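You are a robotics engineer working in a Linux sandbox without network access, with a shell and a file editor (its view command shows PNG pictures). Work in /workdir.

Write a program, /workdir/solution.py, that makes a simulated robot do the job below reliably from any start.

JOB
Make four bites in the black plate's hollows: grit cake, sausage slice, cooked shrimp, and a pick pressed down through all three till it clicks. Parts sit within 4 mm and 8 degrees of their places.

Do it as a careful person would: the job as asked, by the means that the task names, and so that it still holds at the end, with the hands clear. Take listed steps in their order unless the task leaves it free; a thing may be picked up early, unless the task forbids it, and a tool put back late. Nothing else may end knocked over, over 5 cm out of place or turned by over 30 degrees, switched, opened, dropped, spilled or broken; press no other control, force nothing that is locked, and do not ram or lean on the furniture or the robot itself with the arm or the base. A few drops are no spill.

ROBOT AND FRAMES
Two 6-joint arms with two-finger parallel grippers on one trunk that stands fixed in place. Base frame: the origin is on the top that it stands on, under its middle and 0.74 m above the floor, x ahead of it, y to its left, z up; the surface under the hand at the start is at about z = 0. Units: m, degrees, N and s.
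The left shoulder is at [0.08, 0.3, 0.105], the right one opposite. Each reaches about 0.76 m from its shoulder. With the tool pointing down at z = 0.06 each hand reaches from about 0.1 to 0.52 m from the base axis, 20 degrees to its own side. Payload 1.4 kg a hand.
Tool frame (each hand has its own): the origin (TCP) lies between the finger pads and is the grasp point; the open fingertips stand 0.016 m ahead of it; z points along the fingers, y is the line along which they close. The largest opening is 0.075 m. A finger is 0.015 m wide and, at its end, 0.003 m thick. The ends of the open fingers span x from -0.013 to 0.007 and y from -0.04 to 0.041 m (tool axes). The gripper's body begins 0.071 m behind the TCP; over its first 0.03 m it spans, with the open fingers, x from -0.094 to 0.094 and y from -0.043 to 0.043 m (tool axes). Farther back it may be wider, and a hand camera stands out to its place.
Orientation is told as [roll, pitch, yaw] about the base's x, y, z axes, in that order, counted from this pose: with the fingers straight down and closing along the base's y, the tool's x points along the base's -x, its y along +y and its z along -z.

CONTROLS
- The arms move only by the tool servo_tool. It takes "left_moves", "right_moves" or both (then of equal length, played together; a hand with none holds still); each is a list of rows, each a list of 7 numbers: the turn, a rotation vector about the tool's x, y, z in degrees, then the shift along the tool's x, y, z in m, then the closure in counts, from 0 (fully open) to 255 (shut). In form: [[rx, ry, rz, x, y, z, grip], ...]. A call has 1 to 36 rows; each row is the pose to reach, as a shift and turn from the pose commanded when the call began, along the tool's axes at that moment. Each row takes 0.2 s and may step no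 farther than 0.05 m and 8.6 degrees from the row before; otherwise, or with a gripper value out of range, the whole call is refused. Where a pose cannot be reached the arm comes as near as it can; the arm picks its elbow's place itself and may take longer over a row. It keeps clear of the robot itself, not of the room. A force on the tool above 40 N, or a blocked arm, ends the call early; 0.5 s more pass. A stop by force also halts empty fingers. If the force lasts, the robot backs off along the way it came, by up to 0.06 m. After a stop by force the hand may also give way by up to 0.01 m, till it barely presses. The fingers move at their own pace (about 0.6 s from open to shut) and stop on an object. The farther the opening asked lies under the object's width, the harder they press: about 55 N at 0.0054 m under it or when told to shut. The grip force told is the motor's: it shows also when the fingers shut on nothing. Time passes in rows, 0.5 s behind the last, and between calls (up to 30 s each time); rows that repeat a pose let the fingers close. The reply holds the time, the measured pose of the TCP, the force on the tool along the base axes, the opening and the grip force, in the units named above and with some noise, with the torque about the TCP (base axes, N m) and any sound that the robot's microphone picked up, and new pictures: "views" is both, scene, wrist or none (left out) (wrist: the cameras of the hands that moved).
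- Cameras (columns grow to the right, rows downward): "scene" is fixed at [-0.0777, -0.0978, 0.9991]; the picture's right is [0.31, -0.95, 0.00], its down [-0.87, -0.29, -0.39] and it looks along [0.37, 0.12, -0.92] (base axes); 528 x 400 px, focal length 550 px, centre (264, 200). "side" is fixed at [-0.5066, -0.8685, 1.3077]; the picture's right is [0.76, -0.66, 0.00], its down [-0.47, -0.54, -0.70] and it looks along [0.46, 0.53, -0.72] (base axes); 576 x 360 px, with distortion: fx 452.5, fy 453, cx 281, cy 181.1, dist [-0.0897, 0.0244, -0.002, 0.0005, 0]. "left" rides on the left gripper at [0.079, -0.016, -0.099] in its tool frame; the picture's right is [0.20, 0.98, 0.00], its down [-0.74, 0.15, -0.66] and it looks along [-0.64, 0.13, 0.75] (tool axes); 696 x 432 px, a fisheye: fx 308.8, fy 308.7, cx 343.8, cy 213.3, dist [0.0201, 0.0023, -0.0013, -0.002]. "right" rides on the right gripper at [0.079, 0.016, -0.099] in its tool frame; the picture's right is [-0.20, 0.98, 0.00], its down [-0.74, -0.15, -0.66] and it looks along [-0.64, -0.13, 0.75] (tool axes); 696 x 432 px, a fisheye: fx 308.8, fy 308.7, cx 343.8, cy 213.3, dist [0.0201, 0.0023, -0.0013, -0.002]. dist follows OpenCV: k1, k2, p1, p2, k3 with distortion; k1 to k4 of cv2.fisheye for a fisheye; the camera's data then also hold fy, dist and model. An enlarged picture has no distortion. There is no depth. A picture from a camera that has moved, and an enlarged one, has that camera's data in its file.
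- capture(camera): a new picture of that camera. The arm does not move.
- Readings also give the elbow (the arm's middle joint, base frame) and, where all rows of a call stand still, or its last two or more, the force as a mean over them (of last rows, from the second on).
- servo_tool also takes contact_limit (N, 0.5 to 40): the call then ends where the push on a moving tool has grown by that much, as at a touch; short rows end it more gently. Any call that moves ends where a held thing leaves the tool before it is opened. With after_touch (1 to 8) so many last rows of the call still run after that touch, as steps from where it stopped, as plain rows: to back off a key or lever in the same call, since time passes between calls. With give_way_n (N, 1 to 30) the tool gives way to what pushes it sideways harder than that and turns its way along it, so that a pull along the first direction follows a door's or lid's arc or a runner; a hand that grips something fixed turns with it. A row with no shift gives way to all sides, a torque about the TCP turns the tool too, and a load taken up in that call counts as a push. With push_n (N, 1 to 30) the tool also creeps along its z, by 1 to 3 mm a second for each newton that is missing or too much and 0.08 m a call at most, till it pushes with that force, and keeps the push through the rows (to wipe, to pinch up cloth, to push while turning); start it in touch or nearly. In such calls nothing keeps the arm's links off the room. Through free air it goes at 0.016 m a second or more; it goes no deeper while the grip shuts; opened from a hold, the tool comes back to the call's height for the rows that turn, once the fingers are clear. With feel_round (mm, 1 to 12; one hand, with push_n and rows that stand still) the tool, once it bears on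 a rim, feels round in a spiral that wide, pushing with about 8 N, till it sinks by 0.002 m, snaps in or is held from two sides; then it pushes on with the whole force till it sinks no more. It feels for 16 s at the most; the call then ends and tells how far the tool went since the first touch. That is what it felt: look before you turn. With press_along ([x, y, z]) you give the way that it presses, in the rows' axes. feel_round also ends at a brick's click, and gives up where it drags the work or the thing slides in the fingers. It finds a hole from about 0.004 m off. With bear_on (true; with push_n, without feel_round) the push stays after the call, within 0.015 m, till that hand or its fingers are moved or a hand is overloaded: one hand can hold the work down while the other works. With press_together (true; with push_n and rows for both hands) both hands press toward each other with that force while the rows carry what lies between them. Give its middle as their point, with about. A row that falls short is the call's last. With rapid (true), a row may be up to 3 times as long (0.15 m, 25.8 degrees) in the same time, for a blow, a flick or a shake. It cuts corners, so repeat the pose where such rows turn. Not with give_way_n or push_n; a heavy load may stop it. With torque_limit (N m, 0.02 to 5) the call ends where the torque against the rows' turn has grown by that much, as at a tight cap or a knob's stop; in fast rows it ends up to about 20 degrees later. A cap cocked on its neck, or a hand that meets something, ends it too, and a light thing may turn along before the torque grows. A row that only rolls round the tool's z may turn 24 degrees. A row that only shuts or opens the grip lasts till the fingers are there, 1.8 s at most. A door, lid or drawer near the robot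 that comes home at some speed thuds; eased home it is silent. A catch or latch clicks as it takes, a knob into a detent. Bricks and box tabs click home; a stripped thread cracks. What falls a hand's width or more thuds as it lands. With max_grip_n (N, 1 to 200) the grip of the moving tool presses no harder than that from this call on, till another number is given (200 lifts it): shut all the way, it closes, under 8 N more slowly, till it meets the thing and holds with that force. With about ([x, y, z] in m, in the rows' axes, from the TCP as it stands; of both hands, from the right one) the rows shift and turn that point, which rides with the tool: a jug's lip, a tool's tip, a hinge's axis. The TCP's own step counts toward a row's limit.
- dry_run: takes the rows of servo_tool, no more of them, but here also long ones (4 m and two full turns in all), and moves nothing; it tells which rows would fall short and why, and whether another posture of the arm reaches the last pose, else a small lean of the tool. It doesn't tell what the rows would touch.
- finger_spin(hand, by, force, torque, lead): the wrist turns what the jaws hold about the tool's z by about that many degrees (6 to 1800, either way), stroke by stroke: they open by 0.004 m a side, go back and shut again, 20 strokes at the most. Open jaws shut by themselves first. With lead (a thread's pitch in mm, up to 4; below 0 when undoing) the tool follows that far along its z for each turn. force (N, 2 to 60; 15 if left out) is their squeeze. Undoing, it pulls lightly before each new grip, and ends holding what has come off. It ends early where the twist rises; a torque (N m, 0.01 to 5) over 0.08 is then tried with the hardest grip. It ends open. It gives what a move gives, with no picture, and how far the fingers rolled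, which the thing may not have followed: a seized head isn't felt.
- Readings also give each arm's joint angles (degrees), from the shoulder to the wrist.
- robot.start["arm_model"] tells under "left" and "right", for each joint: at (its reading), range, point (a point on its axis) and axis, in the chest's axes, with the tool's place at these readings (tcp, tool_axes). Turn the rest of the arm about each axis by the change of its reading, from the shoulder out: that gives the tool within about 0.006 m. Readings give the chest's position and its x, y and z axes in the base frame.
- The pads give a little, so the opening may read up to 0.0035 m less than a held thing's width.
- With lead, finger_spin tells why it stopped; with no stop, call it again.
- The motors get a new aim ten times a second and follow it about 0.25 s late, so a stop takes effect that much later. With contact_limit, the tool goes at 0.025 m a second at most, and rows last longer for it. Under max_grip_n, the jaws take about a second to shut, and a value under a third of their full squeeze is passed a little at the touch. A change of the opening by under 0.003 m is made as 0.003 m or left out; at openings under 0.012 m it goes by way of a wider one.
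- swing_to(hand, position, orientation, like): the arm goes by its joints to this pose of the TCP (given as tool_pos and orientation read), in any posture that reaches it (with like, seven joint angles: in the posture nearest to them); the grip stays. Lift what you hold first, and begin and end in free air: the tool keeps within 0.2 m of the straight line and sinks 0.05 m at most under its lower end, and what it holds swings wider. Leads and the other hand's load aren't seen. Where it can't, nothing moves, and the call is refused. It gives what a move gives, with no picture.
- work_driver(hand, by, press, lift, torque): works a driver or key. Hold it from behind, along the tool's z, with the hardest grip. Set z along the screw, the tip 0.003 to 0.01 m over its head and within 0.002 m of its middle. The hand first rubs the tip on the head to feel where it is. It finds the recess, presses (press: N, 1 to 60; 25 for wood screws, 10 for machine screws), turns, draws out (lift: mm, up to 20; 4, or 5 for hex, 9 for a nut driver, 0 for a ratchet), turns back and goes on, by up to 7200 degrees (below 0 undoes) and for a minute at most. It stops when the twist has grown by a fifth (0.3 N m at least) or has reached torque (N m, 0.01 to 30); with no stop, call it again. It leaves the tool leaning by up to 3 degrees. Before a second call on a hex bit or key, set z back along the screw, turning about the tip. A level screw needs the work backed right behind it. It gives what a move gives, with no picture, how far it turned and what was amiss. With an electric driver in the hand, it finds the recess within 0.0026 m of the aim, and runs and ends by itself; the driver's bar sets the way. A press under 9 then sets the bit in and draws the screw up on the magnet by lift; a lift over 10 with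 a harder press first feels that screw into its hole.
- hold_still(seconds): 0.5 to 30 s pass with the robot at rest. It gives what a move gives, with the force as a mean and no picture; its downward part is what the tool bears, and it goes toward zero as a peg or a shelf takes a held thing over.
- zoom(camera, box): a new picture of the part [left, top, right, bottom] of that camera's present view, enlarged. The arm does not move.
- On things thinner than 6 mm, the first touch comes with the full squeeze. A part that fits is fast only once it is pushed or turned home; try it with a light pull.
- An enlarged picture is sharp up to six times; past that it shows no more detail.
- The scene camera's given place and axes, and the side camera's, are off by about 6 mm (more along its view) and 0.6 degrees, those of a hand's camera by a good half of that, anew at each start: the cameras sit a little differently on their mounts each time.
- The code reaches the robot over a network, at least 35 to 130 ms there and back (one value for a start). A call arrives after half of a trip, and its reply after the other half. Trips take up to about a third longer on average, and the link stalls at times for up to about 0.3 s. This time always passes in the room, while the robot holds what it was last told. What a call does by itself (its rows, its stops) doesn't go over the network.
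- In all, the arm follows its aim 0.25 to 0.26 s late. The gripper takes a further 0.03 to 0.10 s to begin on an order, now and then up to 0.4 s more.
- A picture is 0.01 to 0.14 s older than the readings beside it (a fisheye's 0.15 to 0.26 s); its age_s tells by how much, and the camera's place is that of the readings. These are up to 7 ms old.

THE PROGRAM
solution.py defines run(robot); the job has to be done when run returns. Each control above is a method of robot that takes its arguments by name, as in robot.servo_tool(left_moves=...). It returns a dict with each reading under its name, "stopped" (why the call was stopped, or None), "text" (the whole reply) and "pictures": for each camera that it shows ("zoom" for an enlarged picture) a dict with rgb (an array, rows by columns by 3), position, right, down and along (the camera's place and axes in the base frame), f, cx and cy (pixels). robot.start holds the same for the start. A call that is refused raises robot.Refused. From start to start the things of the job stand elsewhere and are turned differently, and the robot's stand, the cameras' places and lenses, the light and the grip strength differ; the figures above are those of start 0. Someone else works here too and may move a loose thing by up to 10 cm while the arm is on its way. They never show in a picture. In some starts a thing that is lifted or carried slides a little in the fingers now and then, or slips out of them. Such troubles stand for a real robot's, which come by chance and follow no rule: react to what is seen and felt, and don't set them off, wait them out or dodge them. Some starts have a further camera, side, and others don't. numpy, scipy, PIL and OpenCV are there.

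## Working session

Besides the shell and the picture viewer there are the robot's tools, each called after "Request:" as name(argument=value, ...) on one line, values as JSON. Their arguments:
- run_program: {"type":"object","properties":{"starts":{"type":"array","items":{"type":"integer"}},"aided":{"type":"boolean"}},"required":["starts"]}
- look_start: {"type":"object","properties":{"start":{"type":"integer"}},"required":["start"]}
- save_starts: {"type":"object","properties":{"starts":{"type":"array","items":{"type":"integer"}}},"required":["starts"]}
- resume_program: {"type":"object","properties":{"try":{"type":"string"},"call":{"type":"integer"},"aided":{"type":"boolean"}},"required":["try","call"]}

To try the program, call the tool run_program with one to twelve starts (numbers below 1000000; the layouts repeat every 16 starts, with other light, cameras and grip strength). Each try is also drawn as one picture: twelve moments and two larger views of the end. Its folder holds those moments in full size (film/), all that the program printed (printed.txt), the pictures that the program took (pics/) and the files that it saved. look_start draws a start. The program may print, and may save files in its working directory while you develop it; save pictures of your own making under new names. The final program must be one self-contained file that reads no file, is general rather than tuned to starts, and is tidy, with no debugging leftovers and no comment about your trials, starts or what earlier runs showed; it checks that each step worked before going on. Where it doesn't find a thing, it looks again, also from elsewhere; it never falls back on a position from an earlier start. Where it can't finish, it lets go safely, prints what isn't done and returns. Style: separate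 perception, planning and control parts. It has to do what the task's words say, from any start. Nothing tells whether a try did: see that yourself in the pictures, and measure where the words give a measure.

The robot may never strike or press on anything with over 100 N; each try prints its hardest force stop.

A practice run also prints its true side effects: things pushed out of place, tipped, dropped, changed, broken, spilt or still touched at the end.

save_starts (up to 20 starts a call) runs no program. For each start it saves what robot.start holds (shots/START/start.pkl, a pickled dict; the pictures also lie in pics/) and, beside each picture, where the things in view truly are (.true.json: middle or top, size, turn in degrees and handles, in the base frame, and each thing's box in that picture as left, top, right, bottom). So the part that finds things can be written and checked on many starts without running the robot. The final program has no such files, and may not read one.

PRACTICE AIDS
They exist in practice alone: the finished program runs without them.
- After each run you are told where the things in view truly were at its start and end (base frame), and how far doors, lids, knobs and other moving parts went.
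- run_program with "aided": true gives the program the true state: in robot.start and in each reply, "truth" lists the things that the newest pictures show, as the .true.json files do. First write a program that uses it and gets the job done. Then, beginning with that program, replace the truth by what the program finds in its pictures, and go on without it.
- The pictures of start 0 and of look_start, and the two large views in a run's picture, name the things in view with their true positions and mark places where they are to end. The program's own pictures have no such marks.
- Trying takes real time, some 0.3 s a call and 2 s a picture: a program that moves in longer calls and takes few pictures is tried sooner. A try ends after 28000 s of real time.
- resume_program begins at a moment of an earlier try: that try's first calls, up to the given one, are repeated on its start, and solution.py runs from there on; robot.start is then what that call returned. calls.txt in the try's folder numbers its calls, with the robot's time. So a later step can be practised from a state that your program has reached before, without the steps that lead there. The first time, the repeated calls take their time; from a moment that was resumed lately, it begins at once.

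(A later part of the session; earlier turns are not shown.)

```bash
cd /workdir && cat src/c2_room* src/c3_world* src/c4_moves*
```

```text
Prism = namedtuple("Prism", "pose half corner")

# Balls that stand in for the left hand: x, y, z in tool axes, radius, wanted clearance. A finger's y counts from its pad.
FINGER_BALLS = np.array([
    [0.004, 0.002, 0.014, 0.002, 0.002], [-0.005, 0.002, 0.014, 0.002, 0.002], [0.003, 0.004, 0.003, 0.004, 0.008],
    [-0.016, 0.004, 0.002, 0.004, 0.008], [0.0, 0.006, -0.018, 0.007, 0.015], [-0.03, 0.006, -0.02, 0.007, 0.015],
    [-0.005, 0.012, -0.04, 0.012, 0.02], [-0.028, 0.011, -0.04, 0.011, 0.02], [-0.05, 0.01, -0.04, 0.011, 0.02],
    [-0.01, 0.026, -0.065, 0.018, 0.025], [-0.044, 0.026, -0.065, 0.018, 0.025], [-0.078, 0.026, -0.065, 0.018, 0.025],
    [-0.078, 0.004, -0.064, 0.016, 0.025]])
BODY_BALLS = np.array([
    [-0.044, 0, -0.09, 0.048, 0.025], [-0.044, 0, -0.14, 0.035, 0.025], [-0.044, 0, -0.18, 0.04, 0.025],
    [0.015, 0, -0.115, 0.015, 0.025], [0.05, -0.005, -0.11, 0.016, 0.025], [0.088, -0.016, -0.108, 0.02, 0.025]])
CLUTTER_HEIGHT = 0.12
LEAST_ROOM = 0.2
JOINT_MARGIN = 3 * DEG


def block(pose, length, width, height, corner=0.0):
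    """A box with rounded upright edges that stands on pose."""
    return Prism(pose @ frame([0, 0, height / 2]), np.array([length, width, height]) / 2, corner)


def post(pose, radius, height):
    return block(pose, 2 * radius, 2 * radius, height, radius)


def upright_distance(flat, upright):
    return np.hypot(np.maximum(flat, 0), np.maximum(upright, 0)) + np.minimum(np.maximum(flat, upright), 0)


def robot_prisms(arms, own=None):
    """The mast, both arms' feet and, but for the one that moves, the arms as they are parked."""
    feet = [level(apply(arm.stand, arm.base) * [1, 1, 0]) for arm in arms]
    mast = level(np.mean([origin(foot) - arm.base for arm, foot in zip(arms, feet)], axis=0))
    prisms = [post(mast, 0.055, 0.05), post(mast, 0.04, 0.11), post(mast @ frame(axes=turn([0, -15 * DEG, 0])), 0.03, 0.8)]
    for arm, foot in zip(arms, feet):
        prisms += [block(foot, 0.072, 0.2, 0.006), post(foot, 0.04, 0.11)]
        if arm is not own:
            prisms += [post(shifted(foot, 0.05 * UP), 0.055, 0.1), post(shifted(foot, 0.15 * UP), 0.11, 0.3)]
    return prisms


def prism_distance(prisms, points):
    """From points to the nearest prism."""
    nearest = np.inf
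    for pose, half, corner in prisms:
        beyond = abs(apply(inverse(pose), points)) - half
        flat = upright_distance(beyond[..., 0] + corner, beyond[..., 1] + corner) - corner
        nearest = np.minimum(nearest, upright_distance(flat, beyond[..., 2]))
    return nearest


class Space:
    """What one arm must keep clear of.

    clutter is a top view of the distance to things that are no part of the job; shunned are postures that went badly.
    """

    def __init__(self, kinematics, prisms, clutter=None, shunned=()):
        self.kinematics, self.prisms, self.clutter, self.shunned = kinematics, prisms, clutter, shunned

    def balls(self, angles, opening, load):
        """Centres for each posture, radii and wanted clearances; then shoulder and elbow."""
        tool, joints, outward = self.kinematics.chain(self.kinematics.true(angles))
        finger = FINGER_BALLS + [0, opening / 2, 0, 0, 0]
        body = BODY_BALLS * [1, np.sign(self.kinematics.base[1]), 1, 1, 1]
        hand = np.vstack([finger, finger * [1, -1, 1, 1, 1], body, *load])
        _, elbow, fore, wrist = joints
        arm = np.stack([wrist + 0.062 * outward, fore, *np.linspace(fore, elbow, 5)[1:]], -2)
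        sizes = np.vstack([hand[:, 3:], np.tile([0.043, 0.025], (arm.shape[-2], 1))])
        centres = apply(self.kinematics.stand, np.concatenate([apply(tool, hand[:, :3]), arm], -2))
        return centres, sizes[:, 0], sizes[:, 1], apply(self.kinematics.stand, joints[:2])

    def rate(self, angles, opening, load=()):
        """For each posture the room at its tightest spot (1 is ample) and a cost for being near things."""
        room, cost = np.full(len(angles), -1.0), np.full(len(angles), np.inf)
        within = self.kinematics.margin(angles) > JOINT_MARGIN
        if within.any():
            centres, radii, wanted, (shoulder, elbow) = self.balls(angles[within], opening, load)
            distance = np.minimum(prism_distance(self.prisms, centres), centres[..., 2])
            upper, from_shoulder = (elbow - shoulder)[:, None], centres[:, :-4] - shoulder[:, None]
            share = np.clip(np.sum(from_shoulder * upper, -1) / np.sum(upper ** 2, -1), 0, 1)
            to_upper_arm = np.linalg.norm(from_shoulder - share[..., None] * upper, axis=-1) - 0.046
            distance[:, :-4] = np.minimum(distance[:, :-4], to_upper_arm)
            room[within] = ((distance - radii) / wanted).min(-1)
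            cost[within] = 4 * np.clip(1 - room[within], 0, None) ** 2
            if self.clutter is not None:
                aside = sample(self.clutter, TopView.cells(centres), 1.0)
                free = upright_distance(aside, centres[..., 2] - CLUTTER_HEIGHT) - radii
                cost[within] += np.clip((0.02 - free.min(-1)) / 0.05, 0, 2)
        return room, cost


def parked(kinematics):
    """The arm folded up high and turned to its own side."""
    return np.array([100 * np.sign(kinematics.base[1]), -20, 90, 70, 0, 0]) * DEG


def lookout(kinematics, azimuth):
    """A posture from which the hand's camera looks down on the table; azimuth counts towards the arm's own side."""
    side = np.sign(kinematics.base[1])
    return np.array([azimuth * side, -20 * DEG, 95 * DEG, 95 * DEG, 0, 90 * DEG * side])


def raised(kinematics, angles, height):
    """A posture with the tool higher up, leaning outward as far as the joints ask."""
    tool = kinematics.tool(angles)
    _, across = kinematics.bearings(angles[0])
    steps = np.array([np.r_[height * UP, -lean * DEG * across] for lean in range(0, 60, 5)])
    postures = kinematics.solve(nudged(tool, steps))
    return postures[kinematics.margin(postures) > 2 * JOINT_MARGIN][:1]


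def plan_route(space, start, goal, opening, load, barred_leg):
    """Postures that lead from start to goal by straight lines in the joints, or None.

    barred_leg tells the first leg of a route that the robot itself would not allow, if any.
    """
    kinematics = space.kinematics
    ends = np.array([start, goal])
    postures = [ends] + [raised(kinematics, end, height) for end in ends for height in (0.035, 0.07, 0.13)]
    postures += [[[azimuth, -15 * DEG, elbow * DEG, 70 * DEG, 0, roll]] for elbow in (85, 105)
                 for azimuth, roll in (*ends[:, [0, 5]], ends[:, [0, 5]].mean(0))]
    postures = np.vstack(postures)
    least = min(LEAST_ROOM, space.rate(ends, opening, load)[0].clip(-0.9).min() - 0.05)
    costs = np.zeros((len(postures),) * 2)
    for first, second in itertools.combinations(range(len(postures)), 2):
        span = np.linalg.norm((postures[second] - postures[first]) * [1, 1, 1, 0.6, 0.5, 0.4])
        line = np.linspace(postures[first], postures[second], 4 + int(span / 0.06))[1:-1]
        room, cost = space.rate(line, opening, load)
        if room.min() > least:
            costs[first, second] = 0.1 + span + cost.max() + cost.mean()
        if second == 1 and room.min() > 1 and cost.max() == 0 and barred_leg(ends) is None:
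            return ends
    for _ in range(20):
        _, before = dijkstra(costs, directed=False, indices=1, return_predecessors=True)
        if before[0] < 0:
            break
        route = [0]
        while route[-1] != 1:
            route.append(before[route[-1]])
        leg = barred_leg(postures[route])
        if leg is None:
            return postures[route]
        costs[tuple(sorted(route[leg:leg + 2]))] = 0
    return None


class World:
    """What is known of the table, in the scene camera's reckoning. A bite's parts have their poses in its hollow's frame."""

    def __init__(self, arms):
        self.arms = arms
        self.plate, self.card, self.clutter = None, None, None
        self.loose, self.stands, self.spots = [], [], []
        self.bites = [[] for _ in HOLLOWS]
        self.shunned = {arm: [] for arm in arms}
        self.retakes = Counter()

    def site(self, hollow):
        return self.plate @ frame(HOLLOWS[hollow])

    def stack(self, hollow):
        return [Part(part.kind, self.site(hollow) @ part.pose) for part in self.bites[hollow]]

    def placed(self):
        return [part for hollow in range(len(HOLLOWS)) for part in self.stack(hollow)]

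    def lacking(self, kind):
        return [hollow for hollow, bite in enumerate(self.bites) if len(bite) <= KINDS.index(kind)]

    def short_of(self, kind):
        return sum(part.kind is kind for part in self.loose) < len(self.lacking(kind))

    def next_step(self):
        """The kind of part that the card asks for next and the hollows that it may go to; None when all is done."""
        for kind, hollows in STEPS:
            waiting = [hollow for hollow in self.lacking(kind) if hollow in hollows]
            if waiting:
                return kind, waiting
        return None

    def beyond_plate(self, points):
        local = apply(inverse(self.plate), points)
        return rounded_box(local[..., 0], local[..., 1], *PLATE_SIZE[:2] / 2, PLATE_CORNER)

    def on_plate(self, part):
        return self.beyond_plate(origin(part.pose)) < 0.7 * part.kind.radius

    def ground(self, points, kind):
        """The height of what a part of this kind would lie on at these points; minus infinity for the table."""
        spots = frame(points)
        in_hollow = np.min([apart(spots, self.site(hollow)) for hollow in range(len(HOLLOWS))], axis=0) < HOLLOW_RADIUS
        heights = np.where(self.beyond_plate(points) < 0, origin(self.plate)[2] + np.where(in_hollow, CAKE.seat, PLATE_SIZE[2]), -np.inf)
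        for part in self.placed() + self.loose:
            if KINDS.index(part.kind) < KINDS.index(kind):
                heights = np.where(apart(spots, part.pose) < part.kind.radius, np.maximum(heights, origin(part.pose)[2] + part.kind.height), heights)
        return heights

    def laid(self, part, eye):
        """The pose of a part that was seen from eye, moved along that line of sight until it lies on something."""
        kind, top = part.kind, origin(part.pose) + part.kind.height * UP
        underside = np.vstack([ring(share * kind.radius, 0, 24) for share in (0.3, 0.6, 0.92)])

        def at(height, slope=(0, 0)):
            place = top + (top - eye) * (height + kind.height - top[2]) / (top - eye)[2]
            return frame(place, turn([slope[1], -slope[0], 0])) @ level(-kind.height * UP, heading(part.pose))

        for height in np.arange(0.045, 0.002, -0.001):
            ground = self.ground(origin(at(height)) + underside, kind)
            if ground.max() >= height:
                *slope, middle = linprog(UP, -(underside + UP), -ground.clip(0), bounds=[(-0.7, 0.7)] * 2 + [(0, None)]).x
                if middle >= height:
                    return at(min(middle, height + 0.001), slope)
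        return at(np.clip(origin(part.pose)[2], -0.001, TRAY_FLOOR + 0.001))

    def strays(self):
        """The loose parts on the plate, topmost first."""
        return sorted(filter(self.on_plate, self.loose), key=lambda part: -origin(part.pose)[2])

    def move_plate(self, pose):
        for part in self.strays():
            part.pose = pose @ inverse(self.plate) @ part.pose
        self.plate = pose

    def accept(self, part, hollow):
        """A loose part that sits well becomes the top of that bite. Tells whether it did."""
        if not self.sits_well(part, hollow):
            return False
        self.loose.remove(part)
        self.bites[hollow].append(Part(part.kind, inverse(self.site(hollow)) @ part.pose))
        return True

    def sits_well(self, part, hollow):
        """Whether a part lies safely within the job's limits, and so that a pick will pass. The margin shrinks with each retake."""
        goal, more = self.goal(part.kind, hollow), min(self.retakes[part.kind, hollow], 3)
        if part.kind in (CAKE, PICK):
            return apart(part.pose, goal) < 0.0027 + 0.0004 * more
        return apart(part.pose, self.site(hollow)) < 0.0027 + 0.0003 * more and apart(part.pose, goal) < 0.002 + 0.0005 * more and (
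            part.kind is SAUSAGE or abs(wrap(heading(part.pose) - heading(goal))) < (5 + 0.7 * more) * DEG)

    def goal(self, kind, hollow):
        """A pick goes over the holes beneath it; a slice half way between the cake's hole and the hollow's middle."""
        holes = [origin(part.pose) for part in self.bites[hollow][:2]]
        marks = {PICK: holes, SAUSAGE: [*holes[:1], UP]}.get(kind) or [UP]
        return self.site(hollow) @ level([*np.mean(marks, axis=0)[:2], kind.seat], SHRIMP_TURN)

    def prisms(self, but=None, slack=0.003):
        """All things on the table but one, those that are less well known taken as wider by slack."""
        card = self.card @ frame(axes=turn([0, CARD_LEAN, 0])) @ frame([0.1, 0, 0])
        prisms = [block(card, 0.2 + 2 * slack, CARD_WIDTH + 2 * slack, CARD_LENGTH),
                  block(self.card @ frame([WALL_BEHIND_CARD + 0.5, 0, 0]), 1, 3, 1),
                  block(self.plate, *PLATE_SIZE, PLATE_CORNER), *self.stands]
        prisms += [post(part.pose, part.kind.radius + slack, part.kind.height) for part in self.loose if part is not but]
        return prisms + [post(part.pose, part.kind.radius, part.kind.height) for part in self.placed()]

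    def in_sight(self, part, eye):
        """Whether nothing of the parked robot stands between eye and a part."""
        return prism_distance(robot_prisms(self.arms), np.linspace(origin(part.pose), eye, 50)).min() > 0.04

    def space(self, kinematics, but=None, slack=0.003):
        return Space(kinematics, self.prisms(but, slack) + robot_prisms(self.arms, kinematics), self.clutter, self.shunned[kinematics])

    def map_table(self, tops):
        """Notes the holder and tray, the clutter and the free spots from top views, of which the first is the newest."""
        bare = tops[0].bare()
        self.stands = [stand for stand in self.stands if not sample(np.uint8(bare), TopView.cells(origin(stand.pose)[None]), 0)]
        for part in self.loose:
            foot = level(origin(part.pose) * [1, 1, 0])
            if part.kind in STANDS and not self.on_plate(part) and all(apart(foot, stand.pose) > 0.01 for stand in self.stands):
                self.stands.append(post(foot, *STANDS[part.kind]))
        distance = prism_distance(self.prisms() + robot_prisms(self.arms), tops[0].points)
        clear = np.uint8((distance < 0.045) | np.any([top.bare() for top in tops], axis=0) | ~np.any([top.seen for top in tops], axis=0))
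        outside, inside = (cv2.distanceTransform(mask, cv2.DIST_L2, 5) for mask in (clear, 1 - clear))
        self.clutter = np.minimum(outside - inside, 1000) * TopView.STEP
        free = np.minimum(cv2.distanceTransform(np.uint8(bare), cv2.DIST_L2, 5) * TopView.STEP, distance)
        between_arms = (abs(tops[0].points[..., 1]) < 0.3) & (abs(tops[0].points[..., 0] - 0.25) < 0.2)
        self.spots = [origin(pose) for pose, _ in tops[0].peaks([free * between_arms], 0.04, 0.07)]


# The hand leans about the line along which it closes; in tight spots that line is canted a little as well.
LEANS, CANTS = DEG * np.transpose([(lean, 0) for lean in (-35, -28, -20, -10, 0, 7, 15, 22, 29, 35, 40, 44, 48)]
                                  + [(lean, cant) for lean in (-35, 39, 44) for cant in (-6, 6)])
SPINS = np.arange(0, 360, 5) * DEG
SHRIMP_PINCH = 65 * DEG  # the line along which it is closed on best
# The fingers close in steps until they pass their force limit. From RUN_IN outside a part, the last step holds it without a dent.
GRIP_STEP, RUN_IN = 0.003, 0.0078
PLAY_TO_TAKE, PLAY_TO_LEAVE = RUN_IN + 3 * GRIP_STEP, 0.0105  # of the open fingers
NO_WAY = 100.0

# An arm takes a part with the tool at grip, in the part's frame; it goes to a hollow, or first to a spot on the table.
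Move = namedtuple("Move", "cost arm part grip hollow spot")


@functools.cache
def grips(kind):
    """The tool's poses on a part, for each lean and spin."""
    axes = turn(np.outer(SPINS, UP)) @ (turn(np.outer(CANTS, [1, 0, 0])) @ turn(np.outer(-LEANS, [0, 1, 0])))[:, None] @ FINGERS_DOWN
    lowest = (axes @ (FINGER * [1, 0, 1] - PAD_POINT).T)[..., 2, :].min(-1) - abs(CANTS[:, None]) * kind.width / 4
    return frame(np.multiply.outer(kind.clearance - lowest, UP) - axes @ PAD_POINT + SHRIMP_MIDDLE * (kind is SHRIMP), axes)


@functools.cache
def grip_costs(kind):
    costs = ((LEANS[:, None] - kind.lean) / (30 * DEG)) ** 2 + (CANTS[:, None] / (4 * DEG)) ** 2 + 0 * SPINS
    if kind is PICK:
        costs[(CANTS != 0) | (LEANS > 36 * DEG)] = np.inf
    if kind is SHRIMP:
        askew = abs(wrap(2 * (SPINS + 90 * DEG - SHRIMP_PINCH))) / 2
        costs += np.where(askew < 26 * DEG, (askew / (25 * DEG)) ** 2, np.inf)
    return costs


def hover(tool, kind):
    """Above this pose of the tool, and so far on that the camera sees past a held part; a steeply leaning hand stays back."""
    ahead = unit(np.cross(tool[..., :3, 1], UP))
    lean = np.sum(ahead * tool[..., :3, 2], -1, keepdims=True)
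    height = kind.lift - np.interp(lean, [0.5, 1], [0, 0.03])
    return shifted(tool, height * UP + np.interp(lean, [-1, 0.2, 0.5, 1], [0.072, 0, 0, -0.08]) * ahead)


def posture_costs(space, tools, kind, play):
    """What it costs to have the hand at these poses and above them: nearness to things and to the arm's limits."""
    total = 0
    for poses in (tools, hover(tools, kind)):
        angles = space.kinematics.solve(poses).reshape(-1, 6)
        room, cost = space.rate(angles, kind.width + play)
        ease = np.minimum(space.kinematics.margin(angles), 0.6 * np.nan_to_num(angles[:, 2] - 5 * DEG))
        cost += np.clip(1 - ease / (15 * DEG), 0, None) ** 2 + 0.5 * angles[:, 4] ** 2 + 0.02 * angles[:, 5] ** 2
        for other in space.shunned:
            nearness = np.sum((angles - other) ** 2, 1)
            cost += 1 / (1 + nearness / (15 * DEG) ** 2) + 3 * np.exp(-nearness / (7 * DEG) ** 2)
        total = total + np.where((room > LEAST_ROOM) & (ease > 5 * DEG), cost, np.inf)
    return total.reshape(tools.shape[:-2])


def best_grip(kind, taking, leaving):
    """The cheapest grip that serves at both ends, and its cost. A round part may be left at any spin."""
    costs = grip_costs(kind) + taking + (leaving if kind is SHRIMP else leaving.min(1, keepdims=True))
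    return min(costs.min(), NO_WAY), grips(kind)[np.unravel_index(costs.argmin(), costs.shape)]


def choose_move(world, arms, parts, lacking, hollows, busy):
    """The next of these parts for one of these hollows, chosen so that all the lacking ones can be served."""
    kind, strays = parts[0].kind, [part for part in parts if world.on_plate(part)]
    moves = {}
    for arm in arms:
        space = world.space(arm.kinematics, *strays[:1])
        leaving = [posture_costs(space, world.goal(kind, hollow) @ grips(kind), kind, PLAY_TO_LEAVE) for hollow in lacking]
        for row, part in enumerate(parts):
            taking = posture_costs(world.space(arm.kinematics, part), part.pose @ grips(kind), kind, PLAY_TO_TAKE)
            for column, hollow in enumerate(lacking):
                cost, grip = best_grip(kind, taking, leaving[column])
                if (row, column) not in moves or cost < moves[row, column].cost:
                    moves[row, column] = Move(cost, arm, part, grip, hollow, None)
    costs = np.array([moves[pair].cost for pair in sorted(moves)]).reshape(len(parts), len(lacking))
    paired = [moves[pair] for pair in zip(*linear_sum_assignment(costs))]
    return min((move for move in paired if move.hollow in hollows), default=None,
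               key=lambda move: move.cost + (move.arm is not busy))


def choose_relay(world, arms, part, hollow):
    """The best move to a free spot from which the part can go on to its hollow."""
    kind, best = part.kind, Move(NO_WAY, None, part, None, None, None)
    spaces = [world.space(arm.kinematics, part) for arm in arms]

    def tables(pose, play):
        return [posture_costs(space, pose @ grips(kind), kind, play) for space in spaces]

    taking, leaving = tables(part.pose, PLAY_TO_TAKE), tables(world.goal(kind, hollow), PLAY_TO_LEAVE)
    for spot in world.spots * (kind is not PICK) + [origin(part.pose)] * (not world.on_plate(part)):
        between = tables(level(spot), PLAY_TO_TAKE)
        for steps in range(0, len(SPINS), 4 if kind is SHRIMP else len(SPINS)):
            turned = np.roll(between, -steps, axis=2)
            onward = min(best_grip(kind, *ends)[0] for ends in zip(turned, leaving))
            for arm, *ends in zip(arms, taking, turned):
                cost, grip = best_grip(kind, *ends)
                if cost + onward < best.cost:
                    best = Move(cost + onward, arm, part, grip, None, level(spot, SPINS[steps]))
    return best


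def choose_release(space, kind, goal, in_hand):
    """The spin of the goal that suits the arm best, if the part is round, and its cost."""
    spins = level([0, 0, 0], SPINS[:1] if kind is SHRIMP else SPINS)
    costs = posture_costs(space, goal @ spins @ inverse(in_hand), kind, PLAY_TO_LEAVE)
    return spins[costs.argmin()], costs.min()


def load_balls(kind, in_hand):
    """Balls that stand in for a held part."""
    radius = min(kind.radius, kind.height / 2)
    heights = np.linspace(radius, kind.height - radius, int(np.ceil(kind.height / radius / 2)))
    centres = np.unique(np.vstack([ring(kind.radius - radius, height, 8) for height in heights]), axis=0)
    return [[*centre, radius, 0.012] for centre in apply(in_hand, centres)]


def calibration_postures(space, plate, count=7):
    """Postures, as unlike each other as may be, from which the hand's camera sees much of the plate."""
    kinematics, chance = space.kinematics, np.random.default_rng(0)
    along, distance, lean, side, spin = chance.uniform(
        [-0.12, 0.08, -10 * DEG, -20 * DEG, -90 * DEG], [0.12, 0.16, 30 * DEG, 20 * DEG, 90 * DEG], (400, 5)).T
    points = apply(plate, np.outer(along, [1, 0, 0]) + PLATE_SIZE[2] * UP)
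    azimuth = np.arctan2(*(points - kinematics.base).T[1::-1])
    axes = Rotation.from_euler("ZYX", np.column_stack([azimuth, -lean, side])).as_matrix() @ turn(np.outer(spin, UP)) @ FINGERS_DOWN
    postures = kinematics.solve(frame(points - distance[:, None] * axes[:, :, 2], axes))
    postures = postures[(space.rate(postures, FULL_OPENING)[0] > 1) & (postures[:, 2] > 25 * DEG)]
    if len(postures) < count:
        return postures
    scaled = postures / postures.std(0)
    chosen = [np.linalg.norm(scaled - scaled.mean(0), axis=1).argmin()]
    while len(chosen) < count:
        chosen.append(np.linalg.norm(scaled[:, None] - scaled[chosen], axis=2).min(1).argmax())
    return postures[sorted(chosen, key=lambda index: postures[index, 5])]
```

```bash
cd /workdir && cat src/d1_arm*
```

```text
# ========================================================================================= control

BACKLASH = np.array([0.16, 0.04, 0.01, 0.03, 0.07, 0.04]) * DEG
FRICTION_LAG = np.array([0.24, 0.53, 0.55, 0.55, 0.48, 0.38]) * DEG + BACKLASH
STIFFNESS = np.array([80, 150, 70, 40, 20, 10])
RUN_UPS = np.array(list(itertools.product(*[[-1.9, -1.2, -0.7, 0.7, 1.2, 1.9]] * 5, [0.8]))) * DEG
ROW_SHIFT, ROW_TURN, MOST_ROWS = 0.04, 7 * DEG, 36
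SHUT = 255
FIRM_GRIP, LIGHT_TOUCH = 2.5, 1.2  # in N
FOOD_STIFFNESS = 2400  # in N/m
HAND_BOX = [194, 4, 494, 304]  # the part of a hand's picture with the fingertips and what lies under them


class Setback(Exception):
    """A step did not go as planned; a fresh look may mend it."""


class NoWay(Setback):
    """A move could not be made, but nothing has been upset; another choice may do."""


def closure_for(opening):
    return int(np.clip(np.round((1 - opening / FULL_OPENING) * SHUT), 0, SHUT))


class Arm:
    """Moves one arm by its joints, making up for their friction."""

    def __init__(self, robot, name):
        self.robot, self.name = robot, name
        self.kinematics = Kinematics(robot.start["arm_model"][name], robot.start["chest position"])
        self.way = np.zeros(6)  # that each joint last moved
        self.snapped = self.calibrated = False
        self.note(robot.start)
        self.mount = inverse(self.kinematics.forward(self.angles)) @ camera_pose(robot.start["pictures"][name])
        self.aim = None
        self.closure = 0
        self.lag = np.array([-FRICTION_LAG, FRICTION_LAG])

    def note(self, reply):
        axes = Rotation.from_euler("xyz", reply[f"{self.name}_orientation"], degrees=True).as_matrix() @ FINGERS_DOWN
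        self.angles = self.kinematics.inverse(frame(reply[f"{self.name}_tool_pos"], axes)) - BACKLASH * self.way
        self.opening = reply[f"{self.name}_opening"]
        self.squeeze = reply[f"{self.name}_grasp_force"]
        self.snapped |= any(sound in str(reply.get("heard")) for sound in ("snap", "click"))

    @property
    def tool(self):
        return self.kinematics.tool(self.angles)

    def take_aim(self):
        """Rows count from the commanded pose, which is unknown at the start and after a stop."""
        angles = np.clip(self.angles, self.kinematics.low + 2 * DEG, self.kinematics.high - 2 * DEG)
        pose = self.kinematics.forward(angles)
        orientation = Rotation.from_matrix(pose[:3, :3] @ FINGERS_DOWN).as_euler("xyz", degrees=True)
        try:
            self.note(self.robot.swing_to(hand=self.name, position=origin(pose).tolist(), orientation=orientation.tolist()))
        except self.robot.Refused:
            self.note(self.robot.hold_still(seconds=0.5))
        self.aim = angles

    def rows(self, aims):
        steps = inverse(self.kinematics.forward(self.aim)) @ self.kinematics.forward(aims)
        poses = np.hstack([unwound(turn_vector(steps)) / DEG, origin(steps)])
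        return {f"{self.name}_moves": [[*pose, self.closure] for pose in poses.tolist()]}

    def first_barred(self, postures):
        """The index of the first of these postures that the robot would not let the arm reach, if any."""
        if self.aim is None:
            self.take_aim()
        try:
            short = re.search(r"fall short: row (\d+)", self.robot.dry_run(**self.rows(postures))["text"])
        except self.robot.Refused:
            return 0
        return int(short[1]) - 1 if short else None

    def barred_leg(self, route):
        each = MOST_ROWS // (len(route) - 1)
        index = self.first_barred(np.vstack([np.linspace(*leg, each + 1)[1:] for leg in zip(route, route[1:])]))
        return None if index is None else index // each

    def may_go(self, tools):
        """Whether the robot lets the arm go to these poses, and a little nearer to its body."""
        out, across = self.kinematics.bearings(self.angles[0])
        postures = self.kinematics.solve(np.array([shifted(tool, 0.004 * way) for tool in tools for way in (-out, across, -across)]))
        postures = postures[self.kinematics.margin(postures) > 2 * DEG]
        return len(postures) > 0 and self.first_barred(postures) is None

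    def send(self, aims, **options):
        """One row for each posture, and more where the step is too long for one."""
        aims = np.clip([self.aim, *aims], self.kinematics.low + 1.5 * DEG, self.kinematics.high - 1.5 * DEG)
        counts = 1 + (self.effort(aims) / 1.15).astype(int)
        aims = np.vstack([np.linspace(first, second, count + 1)[1:] for first, second, count in zip(aims, aims[1:], counts)])
        for batch in np.array_split(aims, 1 + (len(aims) - 1) // MOST_ROWS):
            try:
                reply = self.robot.servo_tool(**self.rows(batch), **options)
            except self.robot.Refused as refusal:
                self.aim = None
                raise Setback(f"the {self.name} arm's move was refused: {refusal}")
            self.note(reply)
            self.aim = batch[-1]
            if reply["stopped"] or "out of reach" in reply["text"]:
                self.aim = None
                raise Setback(f"the {self.name} arm stopped: {reply['stopped'] or 'out of reach'}")

    def effort(self, path):
        """How many rows each step of a path is worth."""
        poses = self.kinematics.forward(path)
        steps = difference(poses[1:], poses[:-1])
        return np.max([np.linalg.norm(steps[:, :3], axis=1) / ROW_SHIFT, np.linalg.norm(steps[:, 3:], axis=1) / ROW_TURN,
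                       abs(np.diff(path, axis=0)).max(1) / ROW_TURN], axis=0)

    def follow(self, path, still=0.12 * DEG):
        """Goes through postures; each joint that moves is led by its lag in that direction."""
        if self.aim is None:
            self.take_aim()
        aims, last = [self.aim], self.angles
        for angles in path:
            moving = (abs(angles - last) > still) | (np.sign(angles - last) == self.way)
            self.way, last = np.where(moving, np.sign(angles - last), self.way), np.where(moving, angles, last)
            aims.append(np.where(moving, angles + np.where(self.way > 0, self.lag[1], self.lag[0]), aims[-1]))
        self.send(aims[1:] + aims[-1:])

    def travel(self, route):
        """Along straight lines in the joints, gathering and losing speed gently."""
        fine = np.vstack([np.linspace(first, second, 40) for first, second in zip([self.angles, *route[1:-1]], route[1:])])
        marks = np.r_[0, np.cumsum(self.effort(fine) + 1e-9)]
        count = int(marks[-1]) + 3
        speeds = np.minimum(np.minimum(np.arange(1, count + 1), np.arange(count, 0, -1)), 3)
        stops = np.cumsum([*speeds, 0, 0]) / speeds.sum() * marks[-1]
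        self.follow(np.column_stack([np.interp(stops, marks, column) for column in fine.T]))

    def line(self, tool, step):
        """Postures on the straight way to a pose of the tool."""
        change = difference(tool, self.tool)
        count = 1 + int(max(np.linalg.norm(change[:3]) / step, np.linalg.norm(change[3:]) / (3 * DEG)))
        path = self.kinematics.solve(nudged(self.tool, np.outer(np.arange(1, count + 1) / count, change)))
        if self.kinematics.margin(path).min() < 0:
            raise Setback(f"the {self.name} arm cannot reach there")
        return path

    def slide(self, tool, step=0.012):
        self.follow(self.line(tool, step))

    def rise(self, height, slope=0.0):
        """Up as far as the arm can, and away from the shoulder by slope."""
        way = UP + slope * self.kinematics.bearings(self.angles[0])[0]
        path = self.kinematics.solve(shifted(self.tool, np.outer(np.linspace(0, height, 2 + int(height / 0.008))[1:], way)))
        self.follow(path[np.logical_and.accumulate((self.kinematics.margin(path) > 2 * DEG) & (path[:, 2] > 10 * DEG))])

    def withdraw(self, height):
        """Up out of the work to this height; outward as well where the way straight up is barred."""
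        for slope in (0, 0.4, 1.0):
            with contextlib.suppress(Setback):
                return self.rise(max(height - origin(self.tool)[2], 0.005), slope)

    def settle(self, tool, point=(0, 0, 0), sideways=0.0007, upright=0.0015, tries=7, blocked=0.005):
        """Brings a point of the tool to its place from above with all joints sliding, which repeats well.

        Returns the miss. It does not try again where the tool stays higher than blocked.
        """
        goal, spot = self.line(tool, 1.0)[-1], frame(point)
        motion = difference(self.kinematics.tool(goal + 1e-5 * np.eye(6)) @ spot, self.kinematics.tool(goal) @ spot).T / 1e-5
        moves = RUN_UPS @ motion[:3].T
        run_up = RUN_UPS[np.argmin(np.linalg.norm(moves[:, :2], axis=1) + 0.3 * abs(moves[:, 2] - 0.007))]
        weights = 1 / np.array([0.0003] * 3 + [0.3 * DEG] * 3)
        gain = np.linalg.pinv(np.vstack([motion * weights[:, None], np.eye(6) / (0.15 * DEG)]))[:, :6] * weights
        sides = (run_up < 0).astype(int), np.arange(6)
        for _ in range(tries):
            lead_in = self.line(self.kinematics.tool(goal + run_up), 0.015)
            self.follow([*lead_in, *(goal + np.outer([1, 0.6, 0.3, 0.1, 0], run_up))])
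            miss = difference(tool @ spot, self.tool @ spot)
            if miss[2] < -blocked:
                break
            self.lag[sides] = np.clip(self.lag[sides] + 0.5 * gain @ miss, *np.sort(np.outer([0, 2.2], -np.sign(run_up) * FRICTION_LAG), axis=0))
            if np.linalg.norm(miss[:2]) < sideways and abs(miss[2]) < upright:
                break
        return miss

    def press(self, tool, forces):
        """Presses straight down from this pose, harder step by step, until something clicks. Tells whether it did."""
        drift = np.zeros(6)
        for force in forces:
            drift[2] = difference(self.tool, tool)[2] - 0.001
            angles = self.kinematics.solve(nudged(tool, drift))
            torques = -force * self.kinematics.jacobian(angles)[2]
            aim = angles + torques / STIFFNESS + np.clip(torques / 0.5, -1, 1) * FRICTION_LAG
            self.send(self.aim + np.outer([1 / 3, 2 / 3, 1, 1, 1], aim - self.aim))
            if self.snapped:
                break
            drift += [0.6, 0.6, 0, 0.4, 0.4, 0.4] * difference(tool, self.tool)
        self.send(np.linspace(self.aim, self.angles, 4)[1:])
        return self.snapped

    def snapshot(self):
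        return Snapshot(self.robot.zoom(camera=self.name, box=HAND_BOX)["pictures"]["zoom"], self.angles, self.opening)

    def look(self):
        return hand_view(self.snapshot(), self.kinematics, self.mount)

    def rest(self, rows, **options):
        if self.aim is None:
            self.take_aim()
        self.send(np.tile(self.aim, (rows, 1)), **options)

    def open(self, opening):
        if self.closure != closure_for(opening):
            self.closure = closure_for(opening)
            self.rest(3)

    def open_exactly(self, opening):
        """The fingers end where they are told only after opening by a step or more."""
        if self.opening > opening - 1.2 * GRIP_STEP and abs(self.opening - opening) > 0.0004:
            self.open(opening - 2 * GRIP_STEP)
        self.open(opening)

    def shut(self, force):
        """Closes the fingers and tells how hard they press. A mere touch is not kept up, for they would take a further step."""
        self.closure = SHUT
        self.rest(6, max_grip_n=force)
        if self.squeeze < LIGHT_TOUCH:
            return self.squeeze
        return np.mean([self.squeeze, self.robot.hold_still(seconds=0.5)[f"{self.name}_grasp_force"]])

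    def grasp(self, kind):
        """Closes on a part, and anew from a better start while the hold is too light."""
        squeeze = self.shut(kind.force)
        for _ in range(5):
            if squeeze < FIRM_GRIP:
                self.open(min(self.opening + squeeze / FOOD_STIFFNESS, 1.04 * kind.width) + RUN_IN)
                squeeze = self.shut(kind.force)

    def holds(self, kind):
        return 0.8 < self.opening / kind.width < 1.05

    def is_empty(self, kind):
        return self.opening < 0.3 * kind.width
```

```bash
cd /workdir && cat src/d2_job*
```

```text
LOOKOUT_AZIMUTHS = np.array([40, -20, -80, 145, 100]) * DEG
MOST_SETBACKS = 14
MOST_ATTEMPTS = 4  # to place a part before it is put back and taken anew


class Job:
    """Surveys the table and moves the parts one by one, checking each."""

    def __init__(self, robot):
        self.robot = robot
        self.arms = [Arm(robot, name) for name in ("right", "left")]
        self.world = World([arm.kinematics for arm in self.arms])
        self.scene_pose = camera_pose(robot.start["pictures"]["scene"])
        self.busy = None  # the arm that is not parked
        self.last_goal = None  # an arm and the posture that it was sent to
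        self.move, self.in_hand = None, None  # of the part that is held
        self.came_from, self.attempts = None, 0
        self.phantoms = []  # parts that were not there when the hand came
        self.maybes = []  # doubtful finds since the last survey

    # ------------------------------------------------------------------ getting about

    def go(self, arm, posture, slack=0.003):
        """Takes an arm to a posture, with the other one parked."""
        if self.busy is not arm:
            self.park()
        load = load_balls(self.move.part.kind, self.in_hand) if self.move and self.move.arm is arm else ()
        self.last_goal = arm, posture
        route = plan_route(self.world.space(arm.kinematics, slack=slack), arm.angles, posture, arm.opening, load, arm.barred_leg)
        if route is None:
            raise NoWay(f"the {arm.name} arm has no free way")
        self.busy = arm
        arm.travel(route)

    def park(self):
        if self.busy:
            self.go(self.busy, parked(self.busy.kinematics))
            self.busy = None

    def shun(self):
        if self.last_goal:
            arm, posture = self.last_goal
            self.world.shunned[arm.kinematics].append(posture)

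    def fold_arms(self):
        """Parks the arms before anything is known of the table: up first, then aside."""
        for arm in self.arms:
            kinematics = arm.kinematics
            folded = np.r_[arm.angles[0], parked(kinematics)[1:4], arm.angles[4:]]
            arm.travel([arm.angles, *raised(kinematics, arm.angles, 0.07), folded, parked(kinematics)])

    # ------------------------------------------------------------------ looking

    def scene_view(self):
        return View(self.robot.capture(camera="scene")["pictures"]["scene"], self.scene_pose)

    def close_up(self, camera, whole, part):
        point = apply(part.pose, part.kind.height * UP)
        middle, half = whole.project(point), max(0.06 * whole.scale(point), 50)
        box = np.clip([middle - half, middle + half], 0, whole.rgb.shape[1::-1]).astype(int).ravel().tolist()
        return View(self.robot.zoom(camera=camera, box=box)["pictures"]["zoom"], whole.pose)

    def locate_plate(self, view):
        """The first time, the plate's size also tells how high the scene camera is."""
        first = self.world.plate is None
        guess = find_plate(TopView(view, PLATE_SIZE[2]))[0]
        fit = refine(view, PLATE_OUTLINE, guess, spread(0.01, 0.01 if first else 0.0001, 0.01, 3), (5, 4, 3, 2))
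        if fit.support < SURE:
            raise Setback("the plate is not to be seen")
        self.world.move_plate(level(origin(fit.pose) * [1, 1, 0], heading(fit.pose)))
        view.pose = self.scene_pose = shifted(self.scene_pose, -origin(fit.pose) * UP)

    def locate_card(self, top):
        fit = refine(top.view, CARD_SHAPE, find_card(top)[0], spread(0.02, 0.0001, 0.01, 3), (10, 8, 6, 4, 3))
        if fit.support < SURE:
            raise Setback("the recipe card is not to be seen")
        self.world.card = fit.pose

    def locate_part(self, view, part, reach, most_turn=24):
        """Measures a loose part; anew if it may lie at another height than was expected."""
        def measure(part, reach, most_turn):
            seen = measure_part(view, part, reach, 0.0002 if self.world.on_plate(part) else 0.001, most_turn)
            return seen, seen if part.kind is PICK else Part(part.kind, self.world.laid(seen, origin(view.pose)), seen.score)

        seen, laid = measure(part, reach, most_turn)
        if abs(origin(laid.pose)[2] - origin(part.pose)[2]) < 0.002:
            return laid
        _, again = measure(laid, 0.006, 8)
        return again if again.score > seen.score - 0.1 else seen

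    def add_parts(self, camera, whole, table):
        """Adds the loose parts that a view shows, each confirmed in a close-up. What fell may also lie on a bite."""
        world = self.world
        candidates = [(part, 0.008) for part in find_parts(whole.without(solids(world.loose + world.placed()), 1), table)]
        candidates += [(Part(kind, world.site(hollow) @ level(KINDS[len(bite)].seat * UP)), 0.045, 180)
                       for hollow, bite in enumerate(world.bites) if bite for kind in KINDS[len(bite):-1]]
        for candidate, *reach in candidates:
            if world.short_of(candidate.kind) and not is_among(candidate, world.loose) and whole.shows(origin(candidate.pose)):
                part = self.locate_part(self.close_up(camera, whole, candidate), candidate, *reach)
                if not is_among(part, world.loose):
                    (world.loose if part.score > VERY_SURE and not is_among(part, self.phantoms) else self.maybes).append(part)

    def add_if_short(self, parts):
        for part in parts:
            if self.world.short_of(part.kind) and not is_among(part, self.world.loose):
                self.world.loose.append(part)

    def review_bite(self, whole, hollow):
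        """Strikes off the parts of a bite that no longer show there, unless something covers them."""
        world = self.world
        for part in reversed(world.stack(hollow)):
            if not world.in_sight(part, origin(whole.pose)) or any(apart(part.pose, stray.pose) < 0.04 for stray in world.strays()):
                break
            if measure_part(self.close_up("scene", whole, part), part, 0.004, 0.0002).score > SURE:
                break
            world.bites[hollow].pop()

    def survey(self):
        """Finds everything afresh with the arms parked. Parts that do not show are taken to lie where they did."""
        self.park()
        world, view = self.world, self.scene_view()
        self.locate_plate(view)
        top = TopView(view, 0.0)
        self.locate_card(top)
        earlier, world.loose, self.maybes = world.loose, world.strays(), []
        self.add_parts("scene", view, top.table)
        placed = len(world.placed())
        for hollow in range(len(HOLLOWS)):
            self.review_bite(view, hollow)
        if len(world.placed()) < placed:
            self.add_parts("scene", view, top.table)
        self.add_if_short(earlier)
        world.map_table([top, TopView(View(self.robot.start["pictures"]["scene"], self.scene_pose), 0.0)])

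    def search_further(self):
        """While parts are missing, each arm swings round to uncover the table and to look for itself.

        If that does not help, the likeliest of the doubtful finds are taken on trust.
        """
        for arm, azimuth in itertools.product(self.arms, LOOKOUT_AZIMUTHS):
            if not any(self.world.short_of(kind) for kind in KINDS):
                break
            try:
                self.go(arm, lookout(arm.kinematics, azimuth))
            except NoWay:
                continue
            whole = Snapshot(self.robot.capture(camera=arm.name)["pictures"][arm.name], arm.angles, arm.opening)
            self.add_parts("scene", self.scene_view(), None)
            self.add_parts(arm.name, hand_view(whole, arm.kinematics, arm.mount), None)
        doubts = {part: 0.1 * sum(is_among(part, [other]) for other in self.phantoms) - part.score for part in self.maybes}
        self.add_if_short(part for part in sorted(doubts, key=doubts.get) if part.score > 0.8 * SURE)

    def calibrate_arm(self, arm):
        """Finds an arm's errors from its views of the plate, and ties it to the scene camera there."""
        kinematics, plate, snapshots = arm.kinematics, self.world.plate, []
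        arm.open(FULL_OPENING)
        for posture in calibration_postures(self.world.space(kinematics, slack=0.02), plate):
            with contextlib.suppress(NoWay):
                self.go(arm, posture, 0.02)
                snapshots.append(arm.snapshot())
        self.park()
        self.locate_plate(self.scene_view())
        if len(snapshots) < 4 or apart(plate, self.world.plate) > 0.003:
            raise Setback("the plate was not seen often enough in one place")
        mount, support = find_mount(snapshots, arm.mount)
        mount, seen, misfits = calibrate(snapshots, kinematics, mount, plate, 0.012)
        if support < SURE or np.sum(misfits < 6) < len(misfits) - 1:
            kinematics.set_errors(USUAL_ERRORS[:6], USUAL_ERRORS[6:12])
            raise Setback(f"the {arm.name} hand's views of the plate do not agree")
        arm.mount, arm.calibrated, kinematics.stand = mount, True, plate @ inverse(seen) @ kinematics.stand

    def align(self, view):
        """Puts the plate where a hand's view shows it."""
        world = self.world
        fit = measure_plate(view.without(solids(world.loose + world.placed()), 8), world.plate)
        if fit.support < SURE or apart(fit.pose, world.plate) > 0.01:
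            raise Setback("the plate is not where it was")
        world.move_plate(level(origin(fit.pose), heading(fit.pose)))

    def find_again(self, arm, part, reach):
        """Measures a loose part under the hand. Returns how far off it was."""
        view = arm.look()
        if self.world.on_plate(part):
            self.align(view)
        seen = self.locate_part(view, part, reach)
        if seen.score < SURE:
            self.world.loose.remove(part)
            self.phantoms.append(part)
            raise Setback(f"a {part.kind.name} is no longer where it was")
        miss, part.pose = difference(seen.pose, part.pose), seen.pose
        return miss

    # ------------------------------------------------------------------ taking

    def choose(self, kind, hollows):
        """The next move towards this step. What lies astray on the plate comes first."""
        world, strays = self.world, self.world.strays()
        parts = strays[:1] or [part for part in world.loose if part.kind is kind]
        if not parts:
            raise Setback(f"no {kind.name} is to be found")
        lacking = world.lacking(parts[0].kind)[:len(parts)]
        if strays:
            lacking = [min(hollows, key=lambda hollow: apart(world.site(hollow), parts[0].pose))]
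        move = choose_move(world, self.arms, parts, lacking, hollows, self.busy)
        if move.cost >= NO_WAY or move.part.kind is not kind or len(strays) > 1:
            move = choose_relay(world, self.arms, move.part, move.hollow)
        if move.cost >= NO_WAY:
            raise Setback(f"a {move.part.kind.name} lies out of reach")
        return move

    def sight(self, move):
        """Brings the open hand over the part and looks. Tells whether the part lies as planned for."""
        arm, part, kind = move.arm, move.part, move.part.kind
        if self.busy is not arm:
            self.park()
        arm.open_exactly(kind.width + PLAY_TO_TAKE)
        self.go(arm, arm.kinematics.solve(hover(part.pose @ move.grip, kind)))
        miss = self.find_again(arm, part, 0.02)
        return np.linalg.norm(miss[:2]) < 0.009 and abs(miss[5]) < 10 * DEG

    def take(self, move):
        arm, part, kind = move.arm, move.part, move.part.kind
        tool = shifted(part.pose @ move.grip, 0.0007 * self.world.on_plate(part) * UP)
        if not arm.may_go([shifted(tool, kind.lift * UP), tool]):
            raise NoWay(f"the {arm.name} arm would meet the robot's body")
        for height, within in ((0.005, 0.002), (0, 0.001)):
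            miss = arm.settle(shifted(tool, height * UP), PAD_POINT, within, within)
            if np.linalg.norm(miss[:3]) > 0.004:
                raise Setback(f"the fingers did not get round a {kind.name}")
        arm.grasp(kind)
        if not arm.holds(kind):
            arm.open(kind.width + PLAY_TO_TAKE)
            raise Setback(f"the fingers did not close on a {kind.name}")
        self.world.loose.remove(part)
        self.world.retakes[kind, move.hollow] += self.world.on_plate(part)
        off_middle = (origin(inverse(arm.tool) @ part.pose) - origin(inverse(move.grip)))[1]
        self.move, self.in_hand = move, frame([0, -off_middle, 0]) @ inverse(arm.tool) @ part.pose
        self.came_from, self.attempts, tool = part.pose, 0, arm.tool
        arm.rise(kind.lift)
        self.check_load()
        if kind is PICK:
            self.came_from = level([*origin(tool @ self.in_hand)[:2], origin(part.pose)[2]])

    def check_load(self):
        """Measures how the held part sits in the fingers, and returns the rest of that view."""
        arm, kind = self.move.arm, self.move.part.kind
        if arm.is_empty(kind):
            raise Setback(f"the {kind.name} has left the fingers")
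        view = arm.look()
        held = measure_held(view, Part(kind, arm.tool @ self.in_hand), arm.tool, arm.opening)
        if arm.holds(kind) and held.score > 0.8 * SURE:
            self.in_hand = inverse(arm.tool) @ held.pose
        elif self.move.spot is not self.came_from:
            self.turn_back()
            raise NoWay(f"the {kind.name} sits askew in the fingers")
        return view.without(solids([held]), 5)

    def turn_back(self):
        """The held part is to go back to where it came from."""
        self.move = self.move._replace(hollow=None, spot=self.came_from)

    # ------------------------------------------------------------------ placing

    def target(self):
        move = self.move
        return move.spot if move.hollow is None else self.world.goal(move.part.kind, move.hollow)

    def check_bite(self, view, hollow):
        """The top part of a bite must still sit well; else it has to be placed anew."""
        for part in self.world.stack(hollow)[-1:]:
            seen = measure_part(view, part, 0.012, 0.0002)
            if seen.score < SURE:
                self.world.bites[hollow].pop()
                raise Setback(f"the {part.kind.name} of bite {hollow + 1} is not to be seen")
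            if apart(seen.pose, part.pose) > 0.003 or abs(wrap(heading(seen.pose) - heading(part.pose))) > 10 * DEG:
                self.world.bites[hollow].pop()
                self.world.loose.append(seen)
                if not self.world.accept(seen, hollow):
                    self.turn_back()
                    raise NoWay(f"the {part.kind.name} of bite {hollow + 1} has moved")

    def bring(self):
        """Carries the held part over its target and looks at both. Returns the pose for the part."""
        arm, kind = self.move.arm, self.move.part.kind
        spin, cost = choose_release(self.world.space(arm.kinematics), kind, self.target(), self.in_hand)
        if np.isinf(cost) and self.move.spot is not self.came_from:
            self.turn_back()
            raise NoWay(f"the {kind.name} cannot be left as it is held")
        self.go(arm, arm.kinematics.solve(hover(self.target() @ spin @ inverse(self.in_hand), kind)))
        view = self.check_load()
        if self.move.hollow is not None:
            self.align(view)
            self.check_bite(view, self.move.hollow)
        return self.target() @ spin

    def set_down(self, arm, tool):
        """Brings the part just over its place. It must not be pressed on, or the hand would sink as the fingers open."""
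        def lower_to(height, *tolerances):
            return height - arm.settle(shifted(tool, height * UP), origin(self.in_hand), *tolerances)[2]

        reached = lower_to(0.007)
        if reached < 0.011:
            reached = lower_to(0.0012, 0.0009, 0.003, 5)
        elif self.move.hollow is not None:
            raise Setback(f"something lies under the {self.move.part.kind.name}")
        if reached > 0.0026:
            lower_to(reached + 0.001, 0.0009, 0.003, 5)

    def thread(self, arm, tool):
        """Leads the pick's tip through the shrimp's curl and down the holes. Tells whether it went in."""
        for height in (0.046, 0.03):
            miss = arm.settle(shifted(tool, height * UP), origin(self.in_hand))
            if np.linalg.norm(miss[:2]) > 0.002 or miss[2] < -0.0033:
                return False
        for height in (0.021, 0.011, 0.005):
            arm.slide(shifted(tool, height * UP), 0.004)
            if difference(arm.tool, tool)[2] > height + 0.0033:
                return False
        return True

    def set_pick(self, arm, tool):
        """Stands the pick in the holder, or presses it home in a bite."""
        arm.snapped = False
        if not self.thread(arm, tool) or (self.move.hollow is not None and not arm.press(tool, range(3, 31, 3))):
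            arm.rise(PICK.lift - difference(arm.tool, tool)[2])
            raise NoWay("the pick did not go home")

    def place(self):
        """Leaves the held part at its target. It counts for a bite if it is then seen to sit well."""
        self.attempts += 1
        if self.attempts > MOST_ATTEMPTS:
            self.turn_back()
        arm, kind, hollow = self.move.arm, self.move.part.kind, self.move.hollow
        part = Part(kind, self.bring())
        tool = part.pose @ inverse(self.in_hand)
        (self.set_pick if kind is PICK else self.set_down)(arm, tool)
        self.move = None
        self.world.loose.append(part)
        if kind is PICK and hollow is not None:
            self.world.accept(part, hollow)
        arm.open(max(arm.opening + 0.002, kind.width) + PLAY_TO_LEAVE)
        arm.rise(kind.lift)
        arm.slide(hover(tool, kind))
        if part in self.world.loose:
            self.find_again(arm, part, 0.012)
            if hollow is not None:
                self.world.accept(part, hollow)

    # ------------------------------------------------------------------ the whole

    def get_clear(self):
        """Lifts the hand out of the work, and puts back what it still holds."""
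        if self.busy:
            self.busy.withdraw(min(origin(self.busy.kinematics.tool(self.last_goal[1]))[2], 0.14))
        if self.move and self.move.arm.is_empty(self.move.part.kind):
            self.move = None
        if self.move:
            self.turn_back()
            self.place()

    def take_stock(self):
        """Gets clear of the work and finds out how things stand."""
        if self.world.plate is None:
            self.fold_arms()
        self.get_clear()
        self.survey()
        for arm in self.arms:
            if not arm.calibrated:
                self.calibrate_arm(arm)
        self.search_further()

    def build(self):
        for _ in range(3 * len(KINDS) * len(HOLLOWS)):
            try:
                if self.move:
                    self.place()
                elif step := self.world.next_step():
                    move = self.choose(*step)
                    if self.sight(move) and not (move.hollow is not None and self.world.accept(move.part, move.hollow)):
                        self.take(move)
                else:
                    return
            except NoWay:
                self.shun()

    def work(self):
        """Builds until a survey finds all four bites whole."""
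        for _ in range(MOST_SETBACKS):
            try:
                self.take_stock()
                if not self.world.next_step():
                    return
                self.build()
            except Setback as setback:
                print(f"Setback: {setback}.")
                self.shun()
        for _ in range(MOST_ATTEMPTS):
            with contextlib.suppress(Setback):
                self.get_clear()
                return self.park()

    def report(self):
        for hollow, bite in enumerate(self.world.bites):
            lacks = ", ".join(kind.name for kind in KINDS[len(bite):])
            print(f"Bite {hollow + 1}:", f"not done, it lacks: {lacks}." if lacks else "done.")


def run(robot):
    job = Job(robot)
    job.work()
    job.report()
```

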